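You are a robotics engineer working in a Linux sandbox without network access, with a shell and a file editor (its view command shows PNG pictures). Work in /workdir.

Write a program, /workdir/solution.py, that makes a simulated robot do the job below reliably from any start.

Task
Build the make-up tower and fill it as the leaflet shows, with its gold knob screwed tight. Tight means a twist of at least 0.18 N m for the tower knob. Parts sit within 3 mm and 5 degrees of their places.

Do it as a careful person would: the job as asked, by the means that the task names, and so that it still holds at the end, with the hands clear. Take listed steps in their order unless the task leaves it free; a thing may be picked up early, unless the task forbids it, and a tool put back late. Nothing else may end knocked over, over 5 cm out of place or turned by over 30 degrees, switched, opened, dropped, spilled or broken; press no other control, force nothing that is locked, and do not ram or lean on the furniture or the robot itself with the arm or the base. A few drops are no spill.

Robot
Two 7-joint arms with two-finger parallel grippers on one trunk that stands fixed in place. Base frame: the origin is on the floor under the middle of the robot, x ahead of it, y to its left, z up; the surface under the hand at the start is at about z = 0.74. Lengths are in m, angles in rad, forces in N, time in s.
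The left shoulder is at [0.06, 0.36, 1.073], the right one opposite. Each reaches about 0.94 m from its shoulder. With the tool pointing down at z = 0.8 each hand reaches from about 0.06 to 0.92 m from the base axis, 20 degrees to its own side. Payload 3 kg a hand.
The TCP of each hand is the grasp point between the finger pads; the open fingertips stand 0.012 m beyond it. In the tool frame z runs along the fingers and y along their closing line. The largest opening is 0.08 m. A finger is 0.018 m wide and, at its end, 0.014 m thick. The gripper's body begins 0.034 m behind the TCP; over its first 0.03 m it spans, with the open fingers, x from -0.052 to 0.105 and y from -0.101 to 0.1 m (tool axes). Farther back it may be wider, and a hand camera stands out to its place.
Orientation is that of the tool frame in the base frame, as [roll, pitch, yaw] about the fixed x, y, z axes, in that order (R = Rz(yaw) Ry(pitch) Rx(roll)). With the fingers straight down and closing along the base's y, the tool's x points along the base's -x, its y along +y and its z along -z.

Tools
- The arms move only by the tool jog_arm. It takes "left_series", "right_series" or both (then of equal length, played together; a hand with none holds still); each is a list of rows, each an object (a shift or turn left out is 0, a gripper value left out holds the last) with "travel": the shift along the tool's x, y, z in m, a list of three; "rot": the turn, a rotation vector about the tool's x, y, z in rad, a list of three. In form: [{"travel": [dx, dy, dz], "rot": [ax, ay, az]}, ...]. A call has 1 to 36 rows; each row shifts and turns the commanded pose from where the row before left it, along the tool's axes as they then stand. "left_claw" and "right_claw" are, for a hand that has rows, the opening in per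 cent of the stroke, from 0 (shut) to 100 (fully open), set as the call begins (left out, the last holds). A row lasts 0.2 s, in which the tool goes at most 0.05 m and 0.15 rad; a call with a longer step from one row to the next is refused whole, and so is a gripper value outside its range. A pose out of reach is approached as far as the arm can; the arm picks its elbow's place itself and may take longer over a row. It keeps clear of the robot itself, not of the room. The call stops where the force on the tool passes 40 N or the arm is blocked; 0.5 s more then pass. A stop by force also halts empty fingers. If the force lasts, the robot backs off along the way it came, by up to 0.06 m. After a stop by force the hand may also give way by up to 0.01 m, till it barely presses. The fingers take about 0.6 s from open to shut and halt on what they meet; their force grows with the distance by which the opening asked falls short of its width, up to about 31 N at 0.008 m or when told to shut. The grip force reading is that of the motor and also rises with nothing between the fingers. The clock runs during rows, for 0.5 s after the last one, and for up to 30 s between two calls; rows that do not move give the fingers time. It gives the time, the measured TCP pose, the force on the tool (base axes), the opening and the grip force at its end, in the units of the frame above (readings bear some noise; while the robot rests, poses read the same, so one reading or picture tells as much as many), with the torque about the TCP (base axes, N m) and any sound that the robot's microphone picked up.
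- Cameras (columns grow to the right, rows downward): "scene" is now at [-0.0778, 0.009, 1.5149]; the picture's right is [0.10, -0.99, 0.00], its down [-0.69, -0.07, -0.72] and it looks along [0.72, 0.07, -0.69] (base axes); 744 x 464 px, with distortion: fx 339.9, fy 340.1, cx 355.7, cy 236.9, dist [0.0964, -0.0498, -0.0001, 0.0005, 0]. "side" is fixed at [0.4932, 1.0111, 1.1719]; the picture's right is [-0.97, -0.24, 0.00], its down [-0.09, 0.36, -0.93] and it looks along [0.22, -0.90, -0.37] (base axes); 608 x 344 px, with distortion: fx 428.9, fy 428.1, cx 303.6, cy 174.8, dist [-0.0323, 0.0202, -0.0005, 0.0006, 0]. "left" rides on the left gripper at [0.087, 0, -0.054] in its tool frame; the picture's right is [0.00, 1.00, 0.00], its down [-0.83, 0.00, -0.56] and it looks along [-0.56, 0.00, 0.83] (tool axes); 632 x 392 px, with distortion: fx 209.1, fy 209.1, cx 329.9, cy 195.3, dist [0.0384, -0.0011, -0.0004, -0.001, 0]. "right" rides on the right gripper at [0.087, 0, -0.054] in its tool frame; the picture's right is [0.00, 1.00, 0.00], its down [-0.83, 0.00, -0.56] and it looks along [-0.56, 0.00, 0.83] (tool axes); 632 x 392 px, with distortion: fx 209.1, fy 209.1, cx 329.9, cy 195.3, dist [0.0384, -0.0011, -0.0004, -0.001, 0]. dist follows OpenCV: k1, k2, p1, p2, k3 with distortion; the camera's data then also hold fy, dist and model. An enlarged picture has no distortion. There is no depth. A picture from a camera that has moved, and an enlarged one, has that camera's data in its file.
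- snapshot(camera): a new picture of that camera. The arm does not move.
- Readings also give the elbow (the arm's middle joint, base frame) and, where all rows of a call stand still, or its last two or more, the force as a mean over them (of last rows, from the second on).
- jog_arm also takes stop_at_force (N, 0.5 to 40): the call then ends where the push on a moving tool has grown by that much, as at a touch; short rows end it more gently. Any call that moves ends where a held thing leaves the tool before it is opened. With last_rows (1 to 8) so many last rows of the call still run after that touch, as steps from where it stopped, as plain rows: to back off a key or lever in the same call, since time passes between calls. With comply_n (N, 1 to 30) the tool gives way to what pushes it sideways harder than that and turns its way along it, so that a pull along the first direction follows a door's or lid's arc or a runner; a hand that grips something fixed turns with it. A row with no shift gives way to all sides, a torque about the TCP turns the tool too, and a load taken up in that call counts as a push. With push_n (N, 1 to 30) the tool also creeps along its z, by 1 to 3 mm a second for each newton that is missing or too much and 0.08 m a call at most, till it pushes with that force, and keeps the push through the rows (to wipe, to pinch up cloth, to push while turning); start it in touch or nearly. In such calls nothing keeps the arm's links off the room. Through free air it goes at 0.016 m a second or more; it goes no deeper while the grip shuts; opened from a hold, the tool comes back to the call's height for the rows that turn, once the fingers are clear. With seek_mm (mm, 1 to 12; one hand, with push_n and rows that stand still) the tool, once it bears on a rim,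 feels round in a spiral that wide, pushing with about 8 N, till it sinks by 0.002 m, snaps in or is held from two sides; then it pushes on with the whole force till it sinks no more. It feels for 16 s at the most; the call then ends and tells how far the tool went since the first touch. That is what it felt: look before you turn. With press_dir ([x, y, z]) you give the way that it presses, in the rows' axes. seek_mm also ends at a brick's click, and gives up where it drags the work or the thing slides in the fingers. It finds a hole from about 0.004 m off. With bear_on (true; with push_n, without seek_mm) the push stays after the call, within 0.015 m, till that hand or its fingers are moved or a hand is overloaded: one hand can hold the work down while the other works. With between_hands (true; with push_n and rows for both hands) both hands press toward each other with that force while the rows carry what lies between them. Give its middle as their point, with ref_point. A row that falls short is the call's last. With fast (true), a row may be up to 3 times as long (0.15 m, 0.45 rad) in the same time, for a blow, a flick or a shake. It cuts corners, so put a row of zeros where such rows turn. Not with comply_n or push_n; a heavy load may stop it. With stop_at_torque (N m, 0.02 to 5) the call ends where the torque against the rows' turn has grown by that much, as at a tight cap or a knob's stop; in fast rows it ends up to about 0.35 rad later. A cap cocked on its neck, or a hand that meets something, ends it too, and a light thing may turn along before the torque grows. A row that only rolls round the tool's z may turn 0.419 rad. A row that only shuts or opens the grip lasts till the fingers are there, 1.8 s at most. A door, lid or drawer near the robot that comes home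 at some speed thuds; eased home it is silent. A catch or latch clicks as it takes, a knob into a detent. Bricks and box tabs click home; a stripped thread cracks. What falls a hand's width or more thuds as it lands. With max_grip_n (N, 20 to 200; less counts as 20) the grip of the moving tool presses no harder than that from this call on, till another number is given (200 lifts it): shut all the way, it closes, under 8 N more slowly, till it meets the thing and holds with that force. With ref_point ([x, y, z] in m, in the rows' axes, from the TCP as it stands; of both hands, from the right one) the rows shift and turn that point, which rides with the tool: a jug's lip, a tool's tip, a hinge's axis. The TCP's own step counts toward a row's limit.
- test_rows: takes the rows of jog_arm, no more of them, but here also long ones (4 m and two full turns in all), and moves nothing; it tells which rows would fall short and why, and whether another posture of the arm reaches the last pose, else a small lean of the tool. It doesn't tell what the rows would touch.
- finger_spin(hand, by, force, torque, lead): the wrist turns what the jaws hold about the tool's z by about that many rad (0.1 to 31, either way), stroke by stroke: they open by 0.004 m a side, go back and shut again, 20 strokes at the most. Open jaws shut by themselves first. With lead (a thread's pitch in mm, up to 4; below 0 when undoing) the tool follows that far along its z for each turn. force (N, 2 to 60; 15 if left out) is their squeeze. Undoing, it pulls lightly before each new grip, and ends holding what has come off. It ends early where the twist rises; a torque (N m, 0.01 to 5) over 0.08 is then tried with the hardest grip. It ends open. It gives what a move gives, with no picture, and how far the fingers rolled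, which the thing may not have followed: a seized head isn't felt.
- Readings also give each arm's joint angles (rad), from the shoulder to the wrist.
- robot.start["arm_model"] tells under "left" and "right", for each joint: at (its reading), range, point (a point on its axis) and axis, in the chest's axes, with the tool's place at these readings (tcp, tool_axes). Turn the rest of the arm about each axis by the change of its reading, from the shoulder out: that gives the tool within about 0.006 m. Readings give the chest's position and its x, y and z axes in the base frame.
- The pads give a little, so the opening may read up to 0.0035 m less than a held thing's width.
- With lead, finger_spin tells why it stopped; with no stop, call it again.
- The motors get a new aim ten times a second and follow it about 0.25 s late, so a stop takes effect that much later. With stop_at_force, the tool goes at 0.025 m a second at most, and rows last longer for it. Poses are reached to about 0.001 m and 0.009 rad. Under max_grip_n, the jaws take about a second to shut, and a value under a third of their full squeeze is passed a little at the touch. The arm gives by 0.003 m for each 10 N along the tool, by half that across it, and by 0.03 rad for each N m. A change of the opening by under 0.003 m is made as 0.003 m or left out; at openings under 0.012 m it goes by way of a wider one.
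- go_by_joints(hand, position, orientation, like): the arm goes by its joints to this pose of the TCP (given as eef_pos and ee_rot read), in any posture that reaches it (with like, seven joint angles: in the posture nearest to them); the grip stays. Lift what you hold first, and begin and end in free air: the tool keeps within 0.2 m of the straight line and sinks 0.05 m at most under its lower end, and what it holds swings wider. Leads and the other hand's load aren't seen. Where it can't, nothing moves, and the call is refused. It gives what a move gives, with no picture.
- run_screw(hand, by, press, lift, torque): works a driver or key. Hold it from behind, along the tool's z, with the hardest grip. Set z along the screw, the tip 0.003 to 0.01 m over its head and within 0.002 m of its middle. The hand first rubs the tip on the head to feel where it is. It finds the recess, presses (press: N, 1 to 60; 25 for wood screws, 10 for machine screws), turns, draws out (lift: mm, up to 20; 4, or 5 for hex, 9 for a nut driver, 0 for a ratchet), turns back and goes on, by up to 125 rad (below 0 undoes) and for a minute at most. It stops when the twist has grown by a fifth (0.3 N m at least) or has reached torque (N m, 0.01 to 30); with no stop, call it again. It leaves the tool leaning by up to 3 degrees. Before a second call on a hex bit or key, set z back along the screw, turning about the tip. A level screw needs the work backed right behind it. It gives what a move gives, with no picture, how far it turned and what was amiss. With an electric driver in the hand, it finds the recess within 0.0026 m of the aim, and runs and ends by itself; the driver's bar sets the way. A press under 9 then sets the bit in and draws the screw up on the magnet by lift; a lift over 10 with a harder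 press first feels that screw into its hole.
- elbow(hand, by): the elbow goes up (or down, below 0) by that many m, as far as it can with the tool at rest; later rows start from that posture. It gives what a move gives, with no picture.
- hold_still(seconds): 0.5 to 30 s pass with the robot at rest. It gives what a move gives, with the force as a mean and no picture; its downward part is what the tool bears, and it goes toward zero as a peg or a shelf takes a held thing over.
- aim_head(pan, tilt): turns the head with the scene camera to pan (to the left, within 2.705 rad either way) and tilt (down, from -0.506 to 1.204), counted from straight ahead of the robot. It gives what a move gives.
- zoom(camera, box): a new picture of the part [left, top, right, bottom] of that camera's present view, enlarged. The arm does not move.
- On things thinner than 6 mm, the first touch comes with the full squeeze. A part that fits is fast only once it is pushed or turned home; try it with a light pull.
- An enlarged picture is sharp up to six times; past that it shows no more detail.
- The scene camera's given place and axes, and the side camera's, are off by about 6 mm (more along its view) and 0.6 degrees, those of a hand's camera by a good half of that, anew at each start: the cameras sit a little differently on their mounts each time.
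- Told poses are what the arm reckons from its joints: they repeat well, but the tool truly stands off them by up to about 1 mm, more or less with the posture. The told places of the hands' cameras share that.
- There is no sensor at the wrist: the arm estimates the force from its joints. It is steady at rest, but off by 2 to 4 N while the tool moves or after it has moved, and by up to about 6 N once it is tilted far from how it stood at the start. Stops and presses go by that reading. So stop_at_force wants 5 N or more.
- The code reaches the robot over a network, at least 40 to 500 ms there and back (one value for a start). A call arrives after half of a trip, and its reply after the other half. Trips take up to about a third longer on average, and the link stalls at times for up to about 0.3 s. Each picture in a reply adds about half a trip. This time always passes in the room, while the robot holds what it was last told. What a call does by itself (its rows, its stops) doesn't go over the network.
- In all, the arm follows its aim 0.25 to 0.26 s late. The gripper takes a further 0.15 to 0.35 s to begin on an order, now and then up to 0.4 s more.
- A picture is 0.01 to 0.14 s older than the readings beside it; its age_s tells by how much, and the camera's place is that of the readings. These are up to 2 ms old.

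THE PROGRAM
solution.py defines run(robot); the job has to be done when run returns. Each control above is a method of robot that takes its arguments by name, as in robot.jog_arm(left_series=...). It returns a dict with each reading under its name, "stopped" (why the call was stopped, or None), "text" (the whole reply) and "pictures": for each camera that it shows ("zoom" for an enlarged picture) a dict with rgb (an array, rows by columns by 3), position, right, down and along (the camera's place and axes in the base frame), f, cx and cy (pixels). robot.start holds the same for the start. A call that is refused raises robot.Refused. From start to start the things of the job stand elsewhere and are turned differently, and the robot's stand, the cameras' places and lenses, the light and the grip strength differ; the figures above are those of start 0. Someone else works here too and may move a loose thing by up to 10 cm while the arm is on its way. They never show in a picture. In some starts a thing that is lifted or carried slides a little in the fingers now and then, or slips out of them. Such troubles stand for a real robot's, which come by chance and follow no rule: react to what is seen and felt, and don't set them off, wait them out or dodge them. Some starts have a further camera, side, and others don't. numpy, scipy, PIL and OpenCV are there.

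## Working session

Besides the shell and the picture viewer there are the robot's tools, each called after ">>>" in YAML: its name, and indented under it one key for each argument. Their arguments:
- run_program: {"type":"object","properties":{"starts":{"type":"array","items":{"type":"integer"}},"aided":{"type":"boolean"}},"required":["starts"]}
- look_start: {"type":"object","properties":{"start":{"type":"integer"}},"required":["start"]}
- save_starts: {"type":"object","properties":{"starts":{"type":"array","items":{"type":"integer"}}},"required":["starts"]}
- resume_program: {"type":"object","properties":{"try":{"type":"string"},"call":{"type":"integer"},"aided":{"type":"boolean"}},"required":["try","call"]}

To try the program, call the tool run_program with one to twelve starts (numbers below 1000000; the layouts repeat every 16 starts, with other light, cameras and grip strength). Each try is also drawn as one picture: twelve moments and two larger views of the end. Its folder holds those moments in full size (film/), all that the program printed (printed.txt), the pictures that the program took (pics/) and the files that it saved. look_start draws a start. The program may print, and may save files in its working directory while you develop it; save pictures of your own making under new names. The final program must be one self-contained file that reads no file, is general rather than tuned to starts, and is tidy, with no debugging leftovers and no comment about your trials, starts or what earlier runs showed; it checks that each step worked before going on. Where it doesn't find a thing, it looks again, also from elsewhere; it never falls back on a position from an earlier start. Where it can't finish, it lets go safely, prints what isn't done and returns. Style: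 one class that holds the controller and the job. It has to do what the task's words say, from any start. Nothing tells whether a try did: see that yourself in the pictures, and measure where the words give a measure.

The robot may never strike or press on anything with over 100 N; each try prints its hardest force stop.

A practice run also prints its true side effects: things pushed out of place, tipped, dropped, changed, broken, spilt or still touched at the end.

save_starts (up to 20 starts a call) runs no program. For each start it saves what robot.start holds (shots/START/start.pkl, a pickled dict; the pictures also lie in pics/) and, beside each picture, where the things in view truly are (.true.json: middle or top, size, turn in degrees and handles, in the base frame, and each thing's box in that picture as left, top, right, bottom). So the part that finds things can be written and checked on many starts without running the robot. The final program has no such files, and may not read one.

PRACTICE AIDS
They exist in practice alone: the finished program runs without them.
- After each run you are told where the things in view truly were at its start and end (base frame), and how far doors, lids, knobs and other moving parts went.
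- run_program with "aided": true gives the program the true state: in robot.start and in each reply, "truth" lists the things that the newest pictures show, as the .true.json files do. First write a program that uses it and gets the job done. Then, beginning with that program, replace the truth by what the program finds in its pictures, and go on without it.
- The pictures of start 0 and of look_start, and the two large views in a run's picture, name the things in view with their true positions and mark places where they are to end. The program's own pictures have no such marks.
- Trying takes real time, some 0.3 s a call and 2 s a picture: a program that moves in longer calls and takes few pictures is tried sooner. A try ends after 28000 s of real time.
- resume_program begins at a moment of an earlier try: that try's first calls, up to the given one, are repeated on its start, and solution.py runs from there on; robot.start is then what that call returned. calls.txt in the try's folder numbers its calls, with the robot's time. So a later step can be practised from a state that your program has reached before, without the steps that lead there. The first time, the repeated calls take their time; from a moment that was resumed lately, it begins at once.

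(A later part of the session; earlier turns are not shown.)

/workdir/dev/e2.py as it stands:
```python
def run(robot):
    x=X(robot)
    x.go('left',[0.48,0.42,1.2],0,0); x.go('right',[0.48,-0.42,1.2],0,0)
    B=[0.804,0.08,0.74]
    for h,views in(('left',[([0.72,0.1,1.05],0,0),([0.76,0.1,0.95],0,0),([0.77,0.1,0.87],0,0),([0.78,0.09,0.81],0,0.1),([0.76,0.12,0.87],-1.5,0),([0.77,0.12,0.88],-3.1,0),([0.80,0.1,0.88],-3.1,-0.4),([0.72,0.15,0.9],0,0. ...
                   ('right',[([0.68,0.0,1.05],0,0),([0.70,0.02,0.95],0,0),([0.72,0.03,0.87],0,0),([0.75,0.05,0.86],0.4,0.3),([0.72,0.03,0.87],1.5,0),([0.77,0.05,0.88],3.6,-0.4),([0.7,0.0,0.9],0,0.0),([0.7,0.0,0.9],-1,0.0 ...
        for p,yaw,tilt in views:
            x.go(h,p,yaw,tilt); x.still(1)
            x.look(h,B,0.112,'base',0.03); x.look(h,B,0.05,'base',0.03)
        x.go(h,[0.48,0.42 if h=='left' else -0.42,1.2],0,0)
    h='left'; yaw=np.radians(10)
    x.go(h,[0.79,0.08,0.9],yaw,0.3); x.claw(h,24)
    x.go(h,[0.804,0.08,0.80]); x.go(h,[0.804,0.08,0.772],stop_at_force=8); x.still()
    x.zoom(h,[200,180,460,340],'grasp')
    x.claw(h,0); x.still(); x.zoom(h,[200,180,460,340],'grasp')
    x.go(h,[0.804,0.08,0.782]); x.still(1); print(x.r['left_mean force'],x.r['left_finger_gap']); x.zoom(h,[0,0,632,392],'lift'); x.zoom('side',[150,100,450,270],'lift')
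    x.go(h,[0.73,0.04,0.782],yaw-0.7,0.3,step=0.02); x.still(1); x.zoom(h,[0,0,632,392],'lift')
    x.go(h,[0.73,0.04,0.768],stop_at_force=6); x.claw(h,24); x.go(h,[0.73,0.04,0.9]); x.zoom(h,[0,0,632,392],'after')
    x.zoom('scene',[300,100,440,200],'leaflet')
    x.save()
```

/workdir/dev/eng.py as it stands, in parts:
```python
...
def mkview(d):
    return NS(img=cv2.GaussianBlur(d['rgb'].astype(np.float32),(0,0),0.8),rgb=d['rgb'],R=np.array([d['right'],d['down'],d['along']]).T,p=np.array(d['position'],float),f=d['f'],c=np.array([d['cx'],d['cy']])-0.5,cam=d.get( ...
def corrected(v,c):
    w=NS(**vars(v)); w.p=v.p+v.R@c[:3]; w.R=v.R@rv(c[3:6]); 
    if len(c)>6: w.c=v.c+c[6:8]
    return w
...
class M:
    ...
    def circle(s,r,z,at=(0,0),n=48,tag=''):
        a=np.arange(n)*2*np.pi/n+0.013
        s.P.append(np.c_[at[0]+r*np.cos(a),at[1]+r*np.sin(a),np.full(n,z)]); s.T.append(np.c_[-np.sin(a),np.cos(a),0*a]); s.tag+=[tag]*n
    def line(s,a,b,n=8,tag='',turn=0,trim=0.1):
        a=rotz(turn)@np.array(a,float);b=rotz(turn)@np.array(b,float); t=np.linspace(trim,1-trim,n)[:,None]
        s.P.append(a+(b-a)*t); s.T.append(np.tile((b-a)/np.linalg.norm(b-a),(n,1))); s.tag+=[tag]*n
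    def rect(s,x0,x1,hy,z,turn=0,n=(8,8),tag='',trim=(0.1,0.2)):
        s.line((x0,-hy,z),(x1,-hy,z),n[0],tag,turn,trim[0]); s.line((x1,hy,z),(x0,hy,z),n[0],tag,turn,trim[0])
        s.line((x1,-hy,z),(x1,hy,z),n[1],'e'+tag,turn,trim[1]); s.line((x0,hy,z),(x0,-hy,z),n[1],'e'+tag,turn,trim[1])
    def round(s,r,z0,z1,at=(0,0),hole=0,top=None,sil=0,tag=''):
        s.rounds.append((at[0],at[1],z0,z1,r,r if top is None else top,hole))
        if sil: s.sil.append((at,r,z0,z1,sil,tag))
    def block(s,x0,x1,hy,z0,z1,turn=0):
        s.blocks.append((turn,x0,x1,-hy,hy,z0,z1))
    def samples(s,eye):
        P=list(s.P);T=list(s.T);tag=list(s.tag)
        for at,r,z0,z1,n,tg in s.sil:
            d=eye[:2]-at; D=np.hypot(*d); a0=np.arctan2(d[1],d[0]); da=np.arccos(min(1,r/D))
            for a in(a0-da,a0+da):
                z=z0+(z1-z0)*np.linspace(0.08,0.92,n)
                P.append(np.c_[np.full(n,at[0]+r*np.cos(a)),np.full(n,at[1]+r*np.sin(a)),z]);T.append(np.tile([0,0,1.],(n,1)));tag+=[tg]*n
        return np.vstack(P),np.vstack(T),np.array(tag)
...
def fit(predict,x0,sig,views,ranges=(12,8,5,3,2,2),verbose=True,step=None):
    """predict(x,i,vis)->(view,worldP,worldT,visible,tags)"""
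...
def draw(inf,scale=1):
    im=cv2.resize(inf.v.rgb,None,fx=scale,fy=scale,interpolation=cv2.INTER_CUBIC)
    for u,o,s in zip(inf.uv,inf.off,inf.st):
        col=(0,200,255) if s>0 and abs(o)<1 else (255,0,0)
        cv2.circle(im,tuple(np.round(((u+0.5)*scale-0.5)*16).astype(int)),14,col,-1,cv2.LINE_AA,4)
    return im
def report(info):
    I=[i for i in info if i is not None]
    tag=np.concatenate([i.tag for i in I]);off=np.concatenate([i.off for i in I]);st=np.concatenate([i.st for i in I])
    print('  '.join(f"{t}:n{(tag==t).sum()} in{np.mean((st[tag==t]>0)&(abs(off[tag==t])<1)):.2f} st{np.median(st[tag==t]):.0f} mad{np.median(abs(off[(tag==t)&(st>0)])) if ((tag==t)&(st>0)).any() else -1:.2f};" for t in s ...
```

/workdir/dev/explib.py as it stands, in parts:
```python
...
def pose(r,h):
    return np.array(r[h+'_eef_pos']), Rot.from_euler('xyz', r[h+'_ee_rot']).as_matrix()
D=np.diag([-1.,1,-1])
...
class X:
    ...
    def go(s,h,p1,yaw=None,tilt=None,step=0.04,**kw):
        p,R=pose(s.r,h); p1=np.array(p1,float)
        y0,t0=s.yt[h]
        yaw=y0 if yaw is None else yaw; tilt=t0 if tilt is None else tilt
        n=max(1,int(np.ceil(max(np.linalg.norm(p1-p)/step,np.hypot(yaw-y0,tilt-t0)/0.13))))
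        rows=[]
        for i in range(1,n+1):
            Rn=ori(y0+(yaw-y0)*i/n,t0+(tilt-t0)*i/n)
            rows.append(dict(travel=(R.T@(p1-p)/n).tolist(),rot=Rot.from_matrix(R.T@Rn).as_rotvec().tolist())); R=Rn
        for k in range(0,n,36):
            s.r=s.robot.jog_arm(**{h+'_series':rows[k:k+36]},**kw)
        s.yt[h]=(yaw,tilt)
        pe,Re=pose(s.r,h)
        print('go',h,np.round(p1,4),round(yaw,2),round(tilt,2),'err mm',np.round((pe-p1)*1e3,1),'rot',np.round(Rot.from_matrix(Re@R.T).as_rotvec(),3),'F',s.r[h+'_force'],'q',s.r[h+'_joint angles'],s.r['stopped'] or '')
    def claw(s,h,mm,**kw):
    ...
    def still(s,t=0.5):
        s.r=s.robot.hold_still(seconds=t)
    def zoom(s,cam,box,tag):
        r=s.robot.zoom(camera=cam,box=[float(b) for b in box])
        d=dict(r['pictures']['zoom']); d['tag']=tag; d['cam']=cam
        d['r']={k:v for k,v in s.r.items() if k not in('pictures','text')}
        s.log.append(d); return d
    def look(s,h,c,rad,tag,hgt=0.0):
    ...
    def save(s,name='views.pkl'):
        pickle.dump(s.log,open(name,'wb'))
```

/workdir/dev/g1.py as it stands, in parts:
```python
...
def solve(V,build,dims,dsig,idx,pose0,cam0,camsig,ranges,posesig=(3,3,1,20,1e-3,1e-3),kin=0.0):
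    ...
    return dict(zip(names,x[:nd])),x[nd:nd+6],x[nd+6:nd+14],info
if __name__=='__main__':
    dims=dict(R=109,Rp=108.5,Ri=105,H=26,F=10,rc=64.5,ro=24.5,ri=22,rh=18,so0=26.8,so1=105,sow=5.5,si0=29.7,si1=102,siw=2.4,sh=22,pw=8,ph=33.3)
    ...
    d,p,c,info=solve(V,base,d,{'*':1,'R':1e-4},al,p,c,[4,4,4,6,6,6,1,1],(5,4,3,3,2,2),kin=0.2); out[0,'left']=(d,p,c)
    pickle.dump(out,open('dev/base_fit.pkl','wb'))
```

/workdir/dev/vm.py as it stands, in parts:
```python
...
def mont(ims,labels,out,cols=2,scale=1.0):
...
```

View /tmp/m.png

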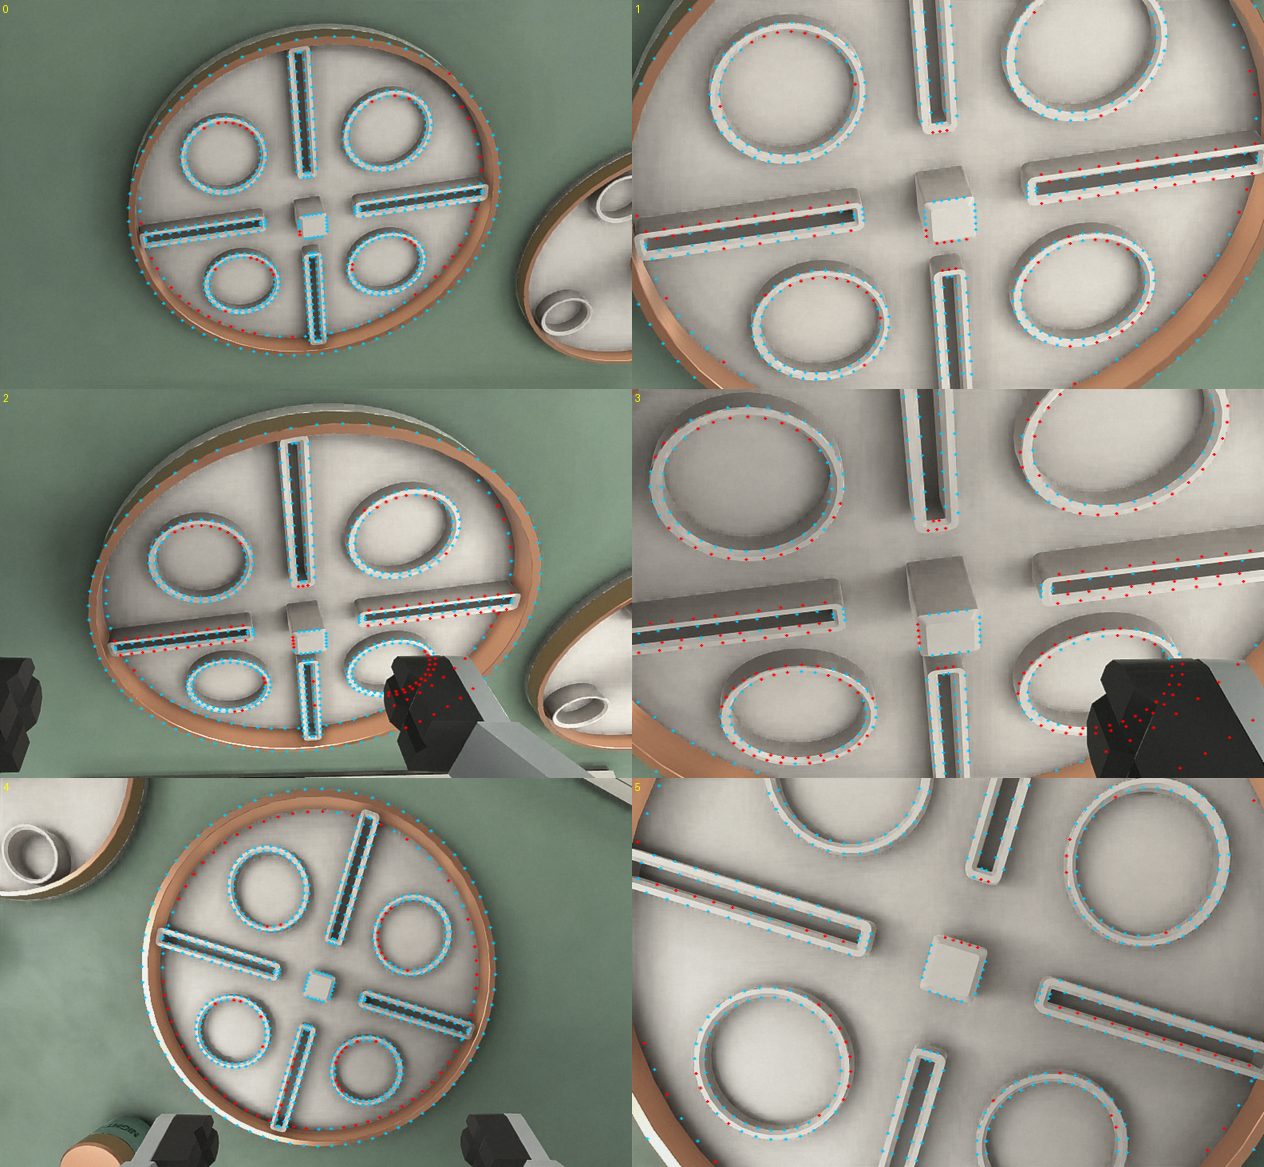

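```bash
cd /workdir; python3 - <<'EOF'
import sys; sys.path.insert(0,'dev')
import pickle; from vm import mont
V=pickle.load(open('runs/005_start0/views.pkl','rb')); W=pickle.load(open('runs/006_start15/views.pkl','rb'))
print([(i,w['tag']) for i,w in enumerate(W) if w['tag']!='base'])
mont([V[86]['rgb'],V[90]['rgb'],V[96]['rgb'],V[103]['rgb'],W[35]['rgb'],W[37]['rgb']],range(6),'/tmp/m.png')
EOF
```

```text
[(34, 'grasp'), (35, 'grasp'), (36, 'lift'), (37, 'lift'), (38, 'lift'), (39, 'after'), (40, 'leaflet')]
```

View /tmp/m.png

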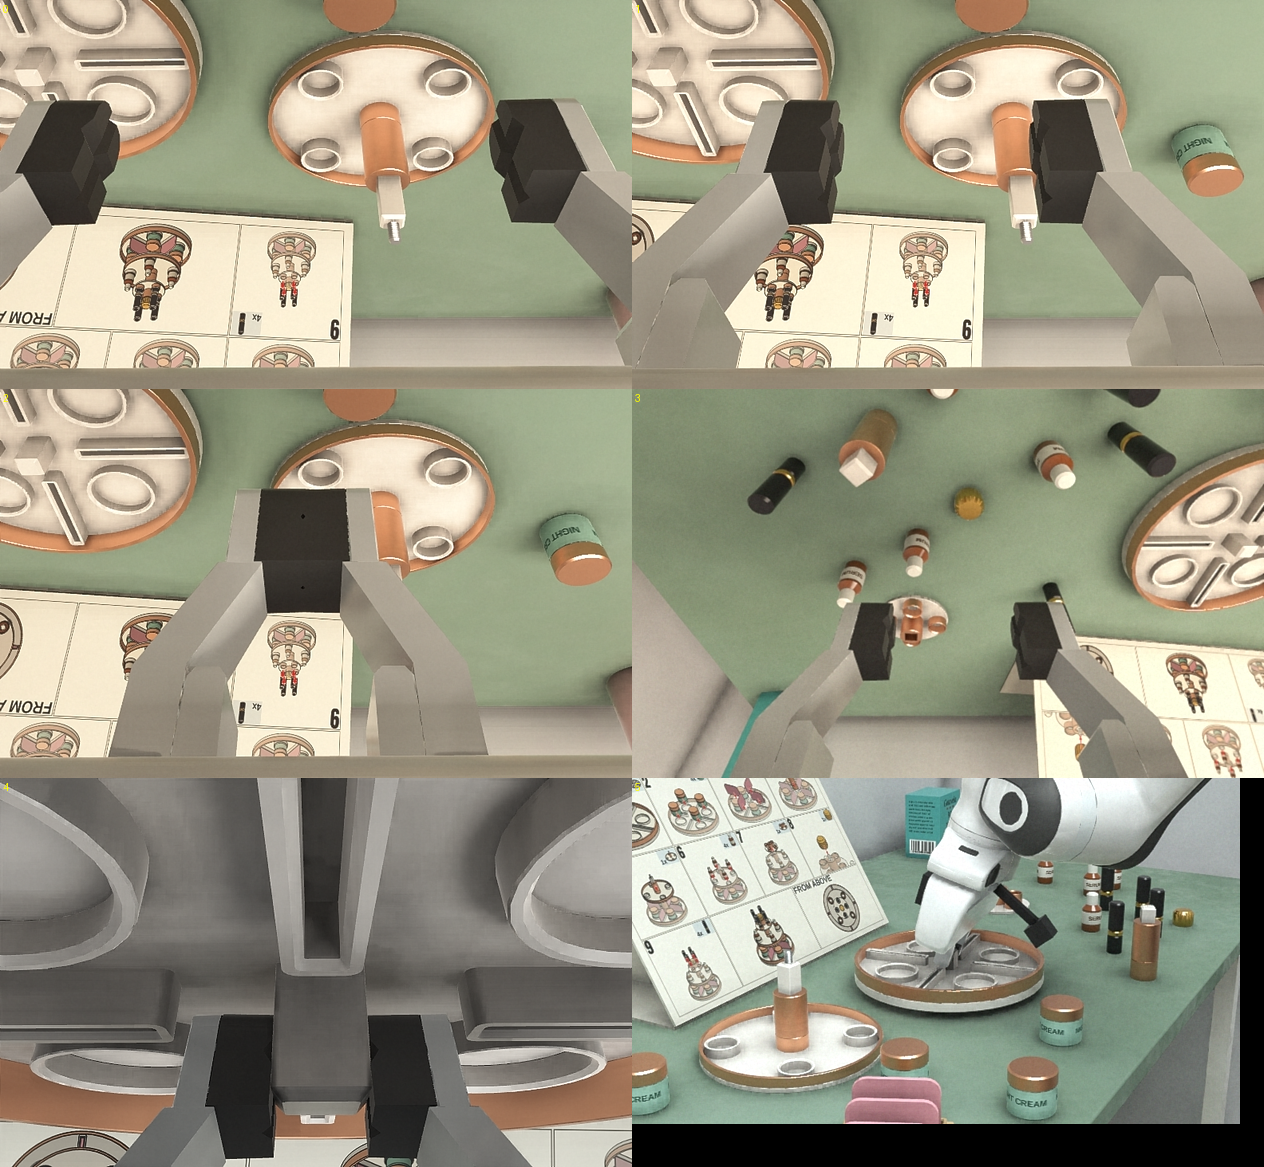

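```bash
cd /workdir; cat > dev/g2.py <<'EOF'
import sys; sys.path.insert(0,'dev')
from eng import *; import pickle; from vm import mont
from g1 import base
V=pickle.load(open('runs/005_start0/views.pkl','rb')); BF=pickle.load(open('dev/base_fit.pkl','rb'))
def fingers(d,gap):
    m=M(); h=gap/2
    for s in(1,-1):
        a,b=(d.x,s*(h+2),12.2),(d.x,s*(h+7),12.2)
        m.line(*((a,b) if s>0 else (b,a)),6,'tip')
        m.line((d.x,s*(h+d.y0),12.2),(d.x,s*(h+d.y1),d.zr),12,'seam')
        m.line((-d.x,s*(h+2),d.zr),(-d.x,s*(h+6),d.zr),6,'rear')
    return m
def tool(v):
    r=v.r;h=v.cam
    return np.array(r[h+'_eef_pos']),Rot.from_euler('xyz',r[h+'_ee_rot']).as_matrix()
if __name__=='__main__':
    for h in('left','right'):
        A=[]
        for d in V:
            if d['cam']==h:
                v=mkview(d);p,R=tool(v);A.append(np.r_[(v.p-p)@R*1e3,(R.T@v.R).T.ravel()])
        print(h,np.median(A,0).round(4),np.std(A,0).round(4)[:6])
    MR=np.array([[0,1,0],[-0.829,0,-0.5592],[-0.5592,0,0.829]]).T
    for h,idx in(('left',range(86,98,2)),('right',range(98,110,2))):
        views=[mkview(V[i]) for i in idx]
        for v in views: v.p=np.array([0.087,0,-0.054]); v.R=MR
        names=['x','y0','y1','zr']
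        def predict(x,i,vis):
            m=fingers(NS(**dict(zip(names,x))),views[i].r[h+'_finger_gap']*1e3); v=corrected(views[i],x[4:]*1e-3)
            P,T,tag=m.samples(None); return v,P*1e-3,T,np.ones(len(P),bool),tag,range(10)
        c0=BF[0,'left'][2][:6] if h=='left' else np.zeros(6)
        best=None
        for dx in(-4,0,4):
          for dy in (-4,0,4):
            x,s,info=fit(predict,np.r_[8.8,8.5,8.5,-6.3,c0+[dx,dy,0,0,0,0]],[1e-4,.1,.1,.1,5,5,5,1e-3,5,5],views,(25,20,12,8,5))
            sc=np.mean(np.concatenate([(abs(i.off)<2)&(i.st>10) for i in info]))
            if best is None or sc>best[0]: best=(sc,x)
        x,s,info=fit(predict,best[1],[1e-4,1,1,1,5,5,5,1e-3,5,5],views,(5,3,2,2))
        print(h,best[0],x.round(2),s.round(2)); report(info)
    mont([draw(i) for i in info[::2]],range(6),'/tmp/m.png',3,0.8)
EOF
time python3 dev/g2.py
```

```text
left [ 8.62512e+01  1.84600e-01 -5.26991e+01 -1.20000e-03  1.00000e+00
  2.00000e-04 -8.26800e-01 -1.00000e-03 -5.62500e-01 -5.62500e-01
 -1.00000e-03  8.26800e-01] [0.4586 0.4811 0.1791 0.0006 0.     0.0005]
right [ 8.63420e+01  4.89000e-02 -5.27279e+01 -9.00000e-04  1.00000e+00
  5.00000e-04 -8.26800e-01 -8.00000e-04 -5.62500e-01 -5.62500e-01
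 -6.00000e-04  8.26800e-01] [0.324  0.2428 0.0942 0.0007 0.     0.0006]
left 0.9166666666666666 [ 8.8   9.5   9.5  -2.9   2.09 -3.69 -3.18 -4.19  2.63  2.06] [0.   0.03 0.03 0.03 0.11 0.02 0.08 0.   0.95 0.46]
rear:n72 in1.00 st134 mad0.14;  seam:n144 in0.83 st93 mad0.10;  tip:n72 in1.00 st119 mad0.17;
right 0.916083916083916 [ 8.8   9.46  9.43 -2.94 -2.27 -4.26  3.58 -0.    1.18  3.65] [0.   0.03 0.03 0.02 0.1  0.02 0.07 0.   0.83 0.43]
rear:n72 in1.00 st61 mad0.14;  seam:n142 in0.84 st82 mad0.09;  tip:n72 in1.00 st63 mad0.18;
real	0m3.129s
user	0m2.858s
sys	0m0.175s
```

View /tmp/m.png

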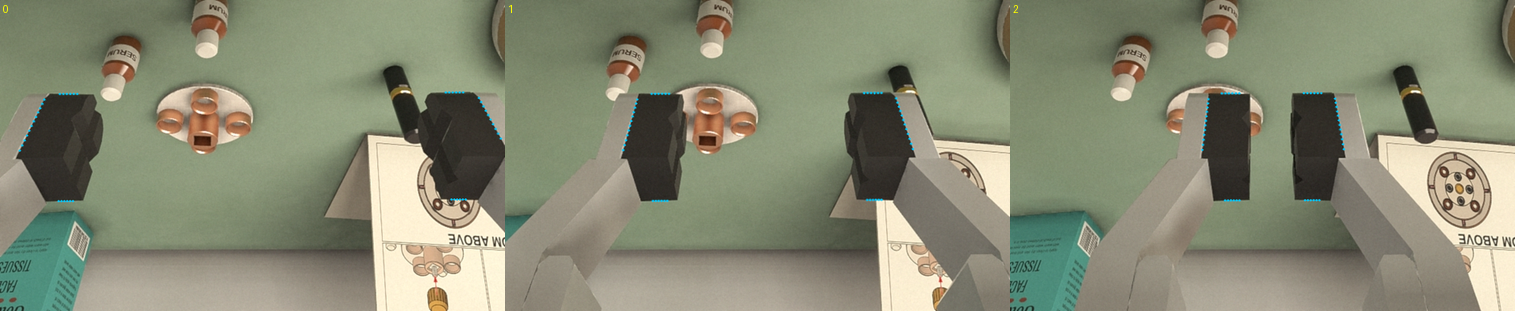

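```bash
cd /workdir; cat > dev/g3.py <<'EOF'
import sys; sys.path.insert(0,'dev')
from eng import *; import pickle; from vm import mont
from g1 import solve
import io, contextlib
V=pickle.load(open('runs/005_start0/views.pkl','rb')); BF=pickle.load(open('dev/base_fit.pkl','rb'))
def pot(d):
    m=M(); m.round(d.rb,0,d.zl,sil=8,tag='bsil'); m.round(d.rl,d.zl,d.zc,sil=4,tag='lsil'); m.round(d.rl,d.zc,d.H,top=d.rt)
    m.circle(d.rb,d.z0,tag='foot'); m.circle(d.rl,d.zl,tag='lid'); m.circle(d.rl,d.zc,tag='ch'); m.circle(d.rt,d.H,tag='top'); return m
def large(d):
    m=M()
    m.circle(d.R,d.H,n=72,tag='rimo'); m.circle(d.Ri,d.F,n=72,tag='rimf+'); m.circle(d.R,0.3,n=72,tag='foot'); m.round(d.R,0,d.F); m.round(d.R,d.F-1,d.H,hole=d.Ri)
    m.round(d.rp,d.F,d.zp,sil=8,tag='psil'); m.circle(d.rp,d.zp,tag='post'); m.circle(d.rp,d.F,tag='postfoot')
    m.block(-d.pw,d.pw,d.pw,d.zp,d.ph); m.round(d.rs,d.ph,d.zs,sil=4,tag='ssil'); m.circle(d.rs-1,d.zs+1,n=16,tag='stud'); m.round(d.rs,d.zs,d.zs+1,top=d.rs-1)
    for k in range(4):
        a=k*np.pi/2; at=(d.rc*np.cos(a+np.pi/4),d.rc*np.sin(a+np.pi/4))
        m.circle(d.ro,d.rh,at,32,'ringo+'); m.circle(d.ri,d.rh-d.ch,at,32,'ringi-'); m.round(d.ro,d.F,d.rh,at,hole=d.ri+0.7)
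        m.line((d.pw,-d.pw,d.ph),(d.pw,d.pw,d.ph),5,'peg',a,0.2); m.line((d.pw,-d.pw,d.zp),(d.pw,d.pw,d.zp),5,'pegfoot',a,0.2); m.line((d.pw,d.pw,d.zp),(d.pw,d.pw,d.ph),5,'pegv',a,0.1)
    return m
def column(d):
    m=M(); m.round(d.rp,0,d.zp,sil=10,tag='psil'); m.circle(d.rp,d.zp,tag='post'); m.circle(d.rp,0.3,tag='foot'); m.circle(d.rp,d.zg,tag='groove')
    m.block(-d.pw,d.pw,d.pw,d.zp,d.ph)
    for k in range(4):
        a=k*np.pi/2
        m.line((d.pw,-d.pw,d.ph),(d.pw,d.pw,d.ph),5,'peg',a,0.2); m.line((d.pw,-d.pw,d.zp),(d.pw,d.pw,d.zp),5,'pegfoot',a,0.2); m.line((d.pw,d.pw,d.zp),(d.pw,d.pw,d.ph),5,'pegv',a,0.1)
    return m
def lip(d):
    m=M(); m.round(d.rb,0,d.g0,sil=6,tag='bsil'); m.round(d.rg,d.g0,d.g1); m.round(d.r,d.g1,d.zc,sil=10,tag='sil'); m.round(d.r,d.zc,d.H,top=d.rt)
    m.circle(d.rb,d.z0,n=32,tag='foot'); m.circle(d.rg,d.g0,n=32,tag='g0'); m.circle(d.rg,d.g1,n=32,tag='g1'); m.circle(d.rt,d.H,n=32,tag='top'); m.circle(d.r,d.zc,n=32,tag='ch'); return m
def bottle(d):
    m=M(); m.round(d.r,0,d.zs,sil=8,tag='sil'); m.round(d.r,d.zs,d.zn,top=d.rc); m.round(d.rc,d.zn,d.zc,sil=5,tag='csil'); m.round(d.rc,d.zc,d.H,top=d.rt)
    m.circle(d.r,d.z0,n=32,tag='foot'); m.circle(d.r,d.l0,n=32,tag='l0'); m.circle(d.r,d.l1,n=32,tag='l1'); m.circle(d.r,d.zs,n=32,tag='sh'); m.circle(d.rc,d.zn,n=32,tag='neck'); m.circle(d.rt,d.H,n=32,tag='top');m.circle(d.rc,d.zc,n=32,tag='ch'); return m
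def knob(d):
    m=M(); m.round(d.r,0,d.zc,sil=6,tag='sil'); m.round(d.r,d.zc,d.H,top=d.rt)
    m.circle(d.r,d.z0,tag='foot'); m.circle(d.r,d.zc,tag='ch'); m.circle(d.rt,d.H,tag='top'); return m
def small(d):
    m=M(); m.round(d.R,0,d.F); m.circle(d.R,d.F,n=72,tag='plate+'); m.circle(d.R,0.2,n=72,tag='foot')
    m.round(d.rp,d.F,d.H,sil=5,tag='psil'); m.circle(d.rp,d.H,tag='hub'); m.circle(d.rp,d.F,tag='hubfoot'); m.rect(-d.w,d.w,d.w,d.H,0,(5,5),'hole-',(0.15,0.15))
    for k in range(4):
        a=k*np.pi/2; at=(d.rc*np.cos(a),d.rc*np.sin(a))
        m.circle(d.ro,d.rh,at,24,'cupo'); m.circle(d.ro,d.F,at,24,'cupf'); m.circle(d.ri,d.F,at,24,'cupif');m.circle(d.ri,d.rh-0.7,at,24,'cupi'); m.round(d.ro,d.F,d.rh,at,hole=d.ri)
    return m
def ids(tag): return [i for i,v in enumerate(V) if v['tag']==tag]
def run(build,dims,idx,pose,cam,camsig,fixed=(),pre=(25,20,15,12,8,6),zs=1e-3):
    with contextlib.redirect_stdout(io.StringIO()):
        d,p,c,info=solve(V,build,dims,{'*':1e-4},idx,pose,cam,camsig,pre,posesig=(3,3,zs,20,1e-3,1e-3))
        sg={'*':1.0}; sg.update({k:1e-4 for k in fixed})
        d,p,c,info=solve(V,build,d,sg,idx,p,c,camsig,(8,6,5,4),posesig=(3,3,zs,20,1e-3,1e-3))
    print('==',build.__name__)
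    return solve(V,build,d,sg,idx,p,c,camsig,(4,3,3,2,2),posesig=(3,3,zs,20,1e-3,1e-3),kin=0.1)
if __name__=='__main__':
    cl=BF[0,'left'][2].copy(); cl[6:]=0; fx=np.full(8,1e-3); ims=[]
    d,p,c,info=run(pot,dict(rb=21,rl=21.5,rt=20,zl=28,zc=38.5,H=40,z0=1),ids('pot'),[612,227,740,0,0,0],cl,fx,('H',),zs=2); ims+=[draw(info[1])]
    d,p,c,info=run(large,dict(R=87.7,Ri=83.5,H=14,F=6,rp=16,zp=60,pw=8,ph=88,rs=4,zs=102,rc=66,ro=16.5,ri=13.7,rh=16,ch=0.7),ids('large'),[855,354,740,0,0,0],cl,fx,('ch',),zs=1e-3); ims+=[draw(info[i]) for i in(8,9,10)]
    mont(ims,range(20),'/tmp/m.png',2,1)
EOF
time python3 dev/g3.py
```

```text
== pot
rb=21.08(0.02) rl=21.55(0.02) rt=20.04(0.02) zl=27.79(0.04) zc=38.45(0.02) H=40.00(0.00) z0=2.05(0.07)
pose [ 6.1276e+02  2.2722e+02  7.4058e+02 -7.0000e-02  0.0000e+00  0.0000e+00] cam [ 2.41 -1.89 -7.44 -4.19  1.68  3.21  0.    0.  ] [0. 0. 0. 0. 0. 0. 0. 0.]
kin [[-0.06, 0.02, -0.05], [-0.0, -0.04, -0.03], [0.06, 0.02, 0.08]]
bsil:n42 in0.69 st24 mad0.29;  ch:n144 in0.94 st32 mad0.18;  foot:n66 in0.98 st24 mad0.14;  lid:n66 in0.98 st23 mad0.17;  lsil:n24 in0.83 st21 mad0.18;  top:n144 in0.96 st26 mad0.14;
== large
R=88.14(0.05) Ri=83.41(0.05) H=14.94(0.12) F=6.20(0.12) rp=16.02(0.01) zp=62.04(0.09) pw=7.99(0.01) ph=89.70(0.08) rs=4.00(0.01) zs=102.56(0.07) rc=66.21(0.03) ro=16.76(0.01) ri=14.03(0.01) rh=15.07(0.11) ch=0.70(0.00)
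pose [855.2  353.68 740.     4.42   0.     0.  ] cam [ 2.41 -1.89 -7.44 -4.19  1.68  3.21  0.    0.  ] [0. 0. 0. 0. 0. 0. 0. 0.]
kin [[-0.11, 0.08, -0.02], [-0.05, 0.02, 0.01], [0.08, 0.01, 0.04], [0.08, -0.11, -0.03]]
foot:n49 in0.90 st33 mad0.30;  peg:n228 in0.85 st23 mad0.37;  pegfoot:n128 in0.85 st20 mad0.40;  pegv:n193 in0.77 st30 mad0.57;  post:n494 in0.94 st39 mad0.18;  postfoot:n232 in0.97 st16 mad0.20;  psil:n191 in0.88 st19 mad0.35;  rimf+:n457 in0.40 st12 mad1.10;  rimo:n608 in0.59 st31 mad0.84;  ringi-:n1143 in0.97 st54 mad0.23;  ringo+:n1144 in0.93 st67 mad0.25;  ssil:n108 in0.88 st16 mad0.25;  stud:n220 in0.94 st19 mad0.22;
real	0m6.795s
user	0m6.422s
sys	0m0.270s
```

View /tmp/m.png

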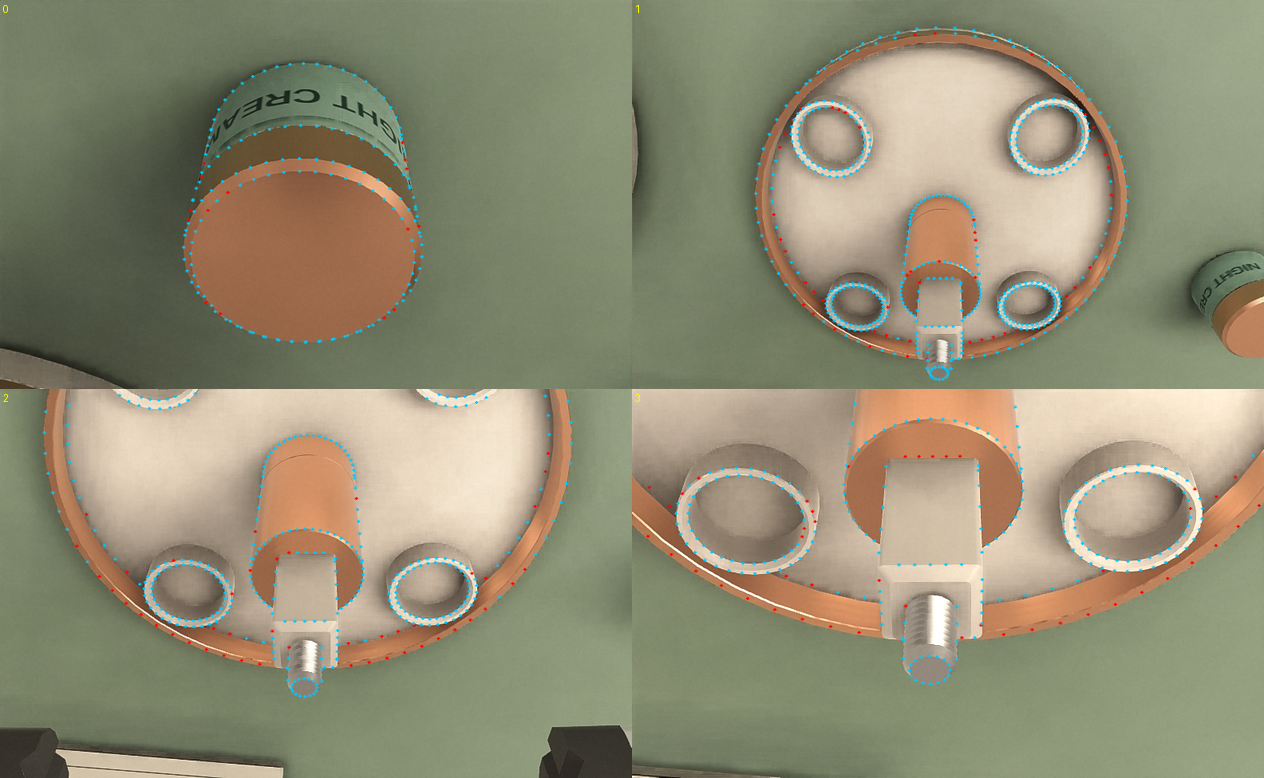

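```bash
cd /workdir; cat > dev/g4.py <<'EOF'
from g3 import *
def quiet(f,*a,**k):
    with contextlib.redirect_stdout(io.StringIO()): return f(*a,**k)
# right camera from the fingers (visual tip at 9.6)
MR0=np.array([[0,1,0],[-0.829,0,-0.5592],[-0.5592,0,0.829]]).T; MR=np.array([[0,1,0],[-0.8268,0,-0.5625],[-0.5625,0,0.8268]]).T
pt=np.array([87,0,-54])+MR0@np.array([-2.27,-4.26,3.58])+[0,0,-2.6]
cr=np.r_[MR.T@(pt-[86.3,0,-52.7]),-4.0,1.18,3.65,0,0]; print(cr)
fx=np.full(8,1e-3); ims=[]
d,p,c,info=run(column,dict(rp=16,zp=72,pw=8,ph=86.5,zg=20),ids('column'),[656,-261,740,np.radians(-144)*1e3,0,0],cr,[.3,.3,.3,5,1,1,1e-3,1e-3],('rp','pw'),pre=(12,10,8,6)); ims+=[draw(info[i]) for i in(2,3)]
cr=c
d,p,c,info=run(lip,dict(rb=9.5,r=10,rg=10,g0=24,g1=28,zc=66,H=68,rt=8,z0=0.5),ids('lip'),[696,-347,740,0,0,0],cr,fx,('H',),zs=1); ims+=[draw(info[1])]
d,p,c,info=run(bottle,dict(r=13.5,zs=32,zn=39,rc=8,zc=52.5,H=54,rt=6.5,z0=1,l0=9,l1=27),ids('bottle'),[682,-106,740,0,0,0],cr,fx,('H',),zs=1); ims+=[draw(info[1])]
v=corrected(mkview(V[78]),np.r_[cr[:6]*1e-3]); ray=v.R@np.r_[(np.array([334,220])-v.c)/v.f,1]; k=v.p+ray*(0.76-v.p[2])/ray[2]; print(k)
d,p,c,info=run(knob,dict(r=13,zc=17,H=20,rt=10,z0=0.5),ids('knob')[3:],[k[0]*1e3,k[1]*1e3,740,0,0,0],cr,fx,('z0',)); ims+=[draw(info[1])]
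d,p,c,info=run(small,dict(R=49,F=4,rp=16,H=30,w=8.4,rc=35,ro=13,ri=10.5,rh=16),ids('small'),[935,-248,740,-70,0,0],cr,fx,('H',),zs=1); ims+=[draw(info[i]) for i in(0,3)]
def divider(d):
    m=M(); m.block(-35,35,2,0,46)
    for s in(1,-1):
        m.line((-35+d.rc,2*s,46),(35-d.rc,2*s,46),10,'top')
        for e in(1,-1):
            m.line((35*e,2*s,12),(35*e,2*s,46-d.rc),6,'end')
            a=np.linspace(0.2,np.pi/2-0.2,5); m.P.append(np.c_[e*(35-d.rc+d.rc*np.cos(a)),np.full(5,2*s),46-d.rc+d.rc*np.sin(a)]); m.T.append(np.c_[-e*np.sin(a),0*a,np.cos(a)]); m.tag+=['arc']*5
    m.blocks=[(0,-35,35,-2,2,0,46-d.rc),(0,-35+d.rc,35-d.rc,-2,2,0,46)]
    return m
cl=BF[0,'left'][2].copy(); cl[6:]=0
d,p,c,info=run(divider,dict(rc=8),ids('rack'),[629,409,748.5,-35,0,0],cl,fx,(),pre=(10,8,6),zs=1); ims+=[draw(info[i]) for i in(1,3)]
mont(ims,range(20),'/tmp/m.png',3,0.8)
EOF
time python3 dev/g4.py | grep -v ^kin
```

```text
[-2.27       -2.65906834 -0.05528233 -4.          1.18        3.65
  0.          0.        ]
== column
rp=16.00(0.00) zp=70.51(0.15) pw=8.00(0.00) ph=87.37(0.15) zg=23.23(0.11)
pose [  657.12  -261.66   740.   -2536.84     0.       0.  ] cam [-2.12 -1.52 -0.72  7.26  0.44  3.09  0.    0.  ] [0.11 0.17 0.15 0.77 0.58 0.81 0.   0.  ]
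foot:n69 in0.97 st8 mad0.20;  groove:n82 in0.90 st20 mad0.30;  peg:n120 in0.92 st39 mad0.36;  pegfoot:n60 in0.40 st16 mad1.13;  pegv:n90 in0.29 st16 mad1.34;  post:n210 in0.90 st28 mad0.27;  psil:n106 in0.90 st13 mad0.26;
== lip
rb=9.78(0.02) r=9.92(0.01) rg=9.75(0.04) g0=24.65(0.09) g1=28.73(0.09) zc=65.93(0.03) H=68.00(0.00) rt=7.96(0.02) z0=-0.06(0.09)
pose [ 6.9654e+02 -3.4829e+02  7.4132e+02  3.0000e-02  0.0000e+00  0.0000e+00] cam [-2.12 -1.52 -0.72  7.26  0.44  3.09  0.    0.  ] [0. 0. 0. 0. 0. 0. 0. 0.]
bsil:n36 in0.92 st19 mad0.34;  ch:n89 in0.89 st31 mad0.31;  foot:n49 in0.98 st23 mad0.21;  g0:n49 in0.92 st31 mad0.13;  g1:n25 in1.00 st45 mad0.09;  sil:n60 in0.98 st27 mad0.10;  top:n96 in0.82 st13 mad0.22;
== bottle
r=13.58(0.01) zs=31.70(0.04) zn=38.30(0.04) rc=8.06(0.01) zc=51.92(0.02) H=54.00(0.00) rt=6.03(0.01) z0=0.67(0.09) l0=10.67(0.06) l1=28.21(0.05)
pose [ 6.8287e+02 -1.0689e+02  7.4122e+02  3.0000e-02  0.0000e+00  0.0000e+00] cam [-2.12 -1.52 -0.72  7.26  0.44  3.09  0.    0.  ] [0. 0. 0. 0. 0. 0. 0. 0.]
ch:n96 in0.98 st45 mad0.16;  csil:n30 in1.00 st48 mad0.14;  foot:n47 in0.83 st7 mad0.21;  l0:n47 in0.74 st37 mad0.40;  l1:n47 in0.94 st39 mad0.22;  neck:n51 in1.00 st53 mad0.07;  sh:n74 in0.99 st16 mad0.24;  sil:n48 in0.60 st26 mad0.30;  top:n96 in0.93 st23 mad0.14;
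[ 0.73468879 -0.17881781  0.76      ]
== knob
r=13.70(0.02) zc=16.66(0.06) H=22.01(0.06) rt=10.54(0.02) z0=0.50(0.00)
pose [ 7.3471e+02 -1.7888e+02  7.4000e+02 -4.0000e-02  0.0000e+00  0.0000e+00] cam [-2.12 -1.52 -0.72  7.26  0.44  3.09  0.    0.  ] [0. 0. 0. 0. 0. 0. 0. 0.]
ch:n152 in0.32 st4 mad1.03;  foot:n94 in0.59 st15 mad0.83;  sil:n48 in0.19 st7 mad1.46;  top:n192 in0.32 st4 mad0.64;
== small
R=49.28(0.03) F=4.87(0.03) rp=15.03(0.01) H=30.00(0.00) w=8.38(0.02) rc=34.72(0.02) ro=13.10(0.01) ri=10.63(0.01) rh=15.67(0.03)
pose [ 936.54 -249.32  740.15  -76.85    0.      0.  ] cam [-2.12 -1.52 -0.72  7.26  0.44  3.09  0.    0.  ] [0. 0. 0. 0. 0. 0. 0. 0.]
cupf:n200 in0.95 st20 mad0.27;  cupi:n358 in0.89 st15 mad0.30;  cupif:n210 in0.88 st32 mad0.32;  cupo:n457 in0.86 st23 mad0.42;  ehole-:n50 in0.86 st51 mad0.61;  foot:n89 in0.99 st30 mad0.44;  hole-:n50 in1.00 st56 mad0.37;  hub:n240 in0.79 st20 mad0.63;  hubfoot:n76 in0.63 st19 mad0.83;  plate+:n291 in0.80 st56 mad0.53;  psil:n42 in0.90 st20 mad0.53;
== divider
rc=11.80(0.10)
pose [630.03 408.58 748.2  -34.94   0.     0.  ] cam [ 2.41 -1.89 -7.44 -4.19  1.68  3.21  0.    0.  ] [0. 0. 0. 0. 0. 0. 0. 0.]
arc:n160 in0.91 st34 mad0.30;  end:n122 in0.95 st25 mad0.25;  top:n160 in0.98 st45 mad0.22;
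real	0m7.634s
user	0m5.396s
sys	0m0.289s
```

View /tmp/m.png

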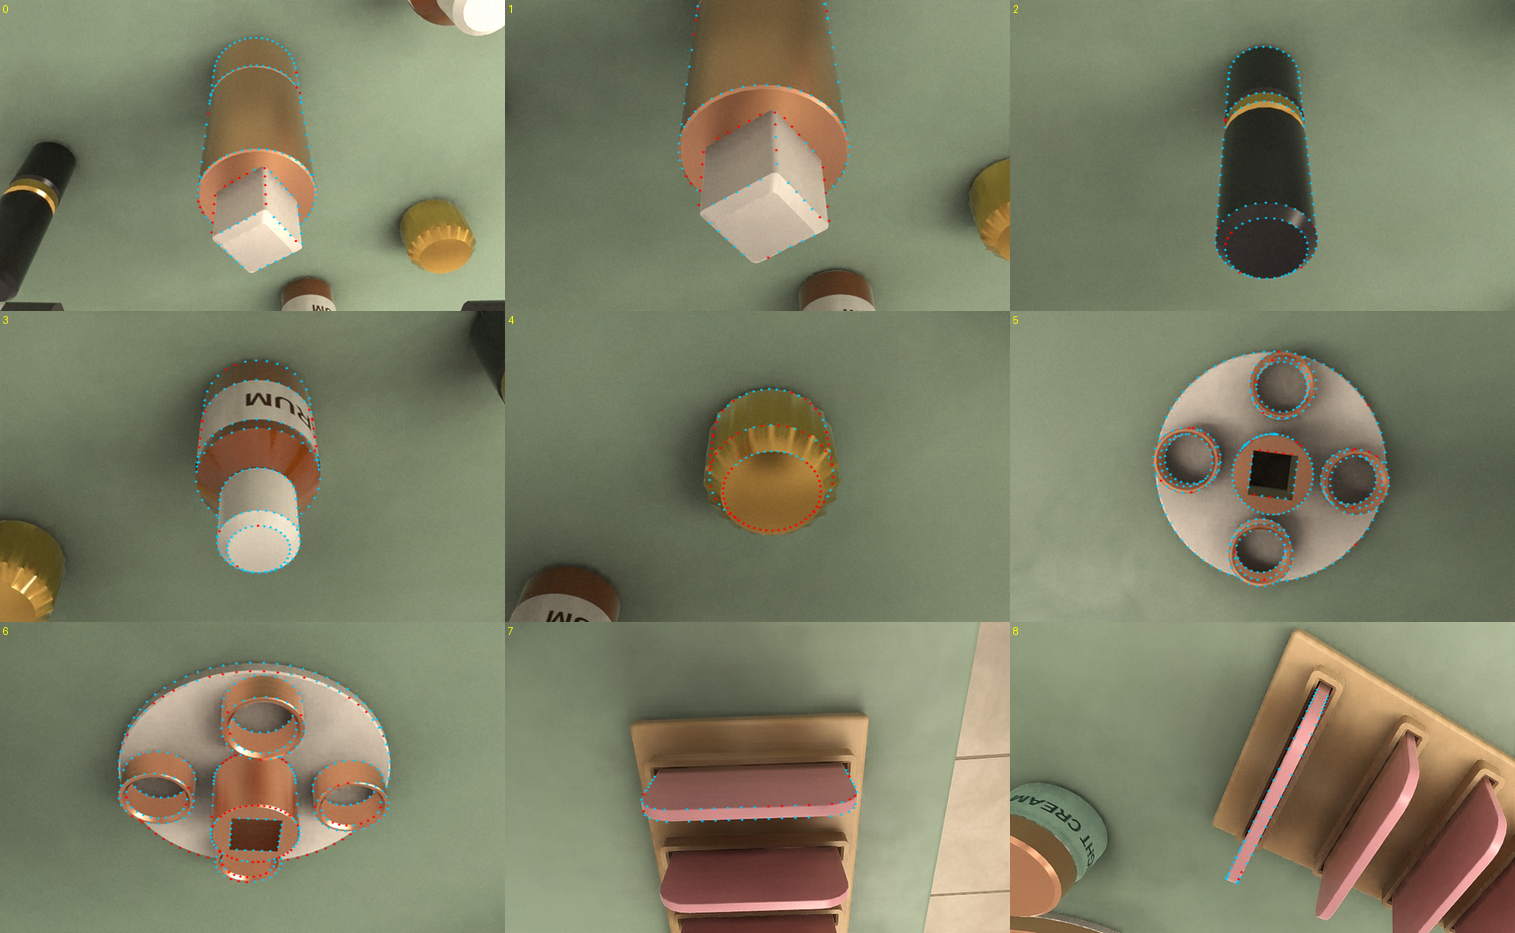

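```bash
cd /workdir; cat > dev/e3.py <<'EOF'
def run(robot):
    x=X(robot); T={t['name']:t for t in robot.start['truth']}
    x.go('left',[0.48,0.40,1.18],-0.35,0); x.go('right',[0.48,-0.40,1.18],0.35,0); x.still(1)
    for h in('left','right'):
        p,R=pose(x.r,h); C=np.array([[0,1,0],[-0.8268,0,-0.5625],[-0.5625,0,0.8268]])
        for y in(-0.45,0.0,0.45):
            P=np.array([[a,y+b,z] for a in(0.5,1.03) for b in(-0.29,0.29) for z in(0.74,0.80)])
            q=((P-p)@R-[0.0863,0,-0.0527])@C.T; uv=q[:,:2]/q[:,2:]; r2=(uv**2).sum(1,keepdims=True)
            uv=uv*(1+0.0384*r2)*209.1+[329.9,195.3]
            lo=np.clip(uv.min(0),0,[632,392]); hi=np.clip(uv.max(0),0,[632,392])
            x.zoom(h,[*lo,*hi],'survey')
        x.zoom(h,[180,220,480,380],'fing')
    x.zoom('scene',[150,60,600,340],'scene'); x.zoom('scene',[290,85,450,205],'leaflet')
    B=np.array(T['tower base']['centre']); B[2]=0.74
    for h,s in(('left',1),('right',-1)):
        S=np.array([0.06,0.36*s]); d=B[:2]-S; D=np.linalg.norm(d); az=np.arctan2(d[1],d[0]); d/=D
        for rel,tilt,back,z in((0,0,0.76,0.89),(-1.57*s,0,0.77,0.89),(-3.1*s,-0.35,0.80,0.90),(0,0.3,0.70,0.92)):
            p=S+d*min(D,back)
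            x.go(h,[p[0],p[1],z],az+rel,tilt); x.still(1); x.look(h,B,0.112,'base',0.03)
        x.go(h,[0.48,0.40*s,1.18],-0.35*s,0)
    pickle.dump(list(robot.start['truth']),open('truth.pkl','wb'))
    x.save()
EOF
cat dev/explib.py dev/e3.py | sed "s/        print('go'/        if s.r['stopped']: print('go'/" > solution.py
```

```text
(no output)
```

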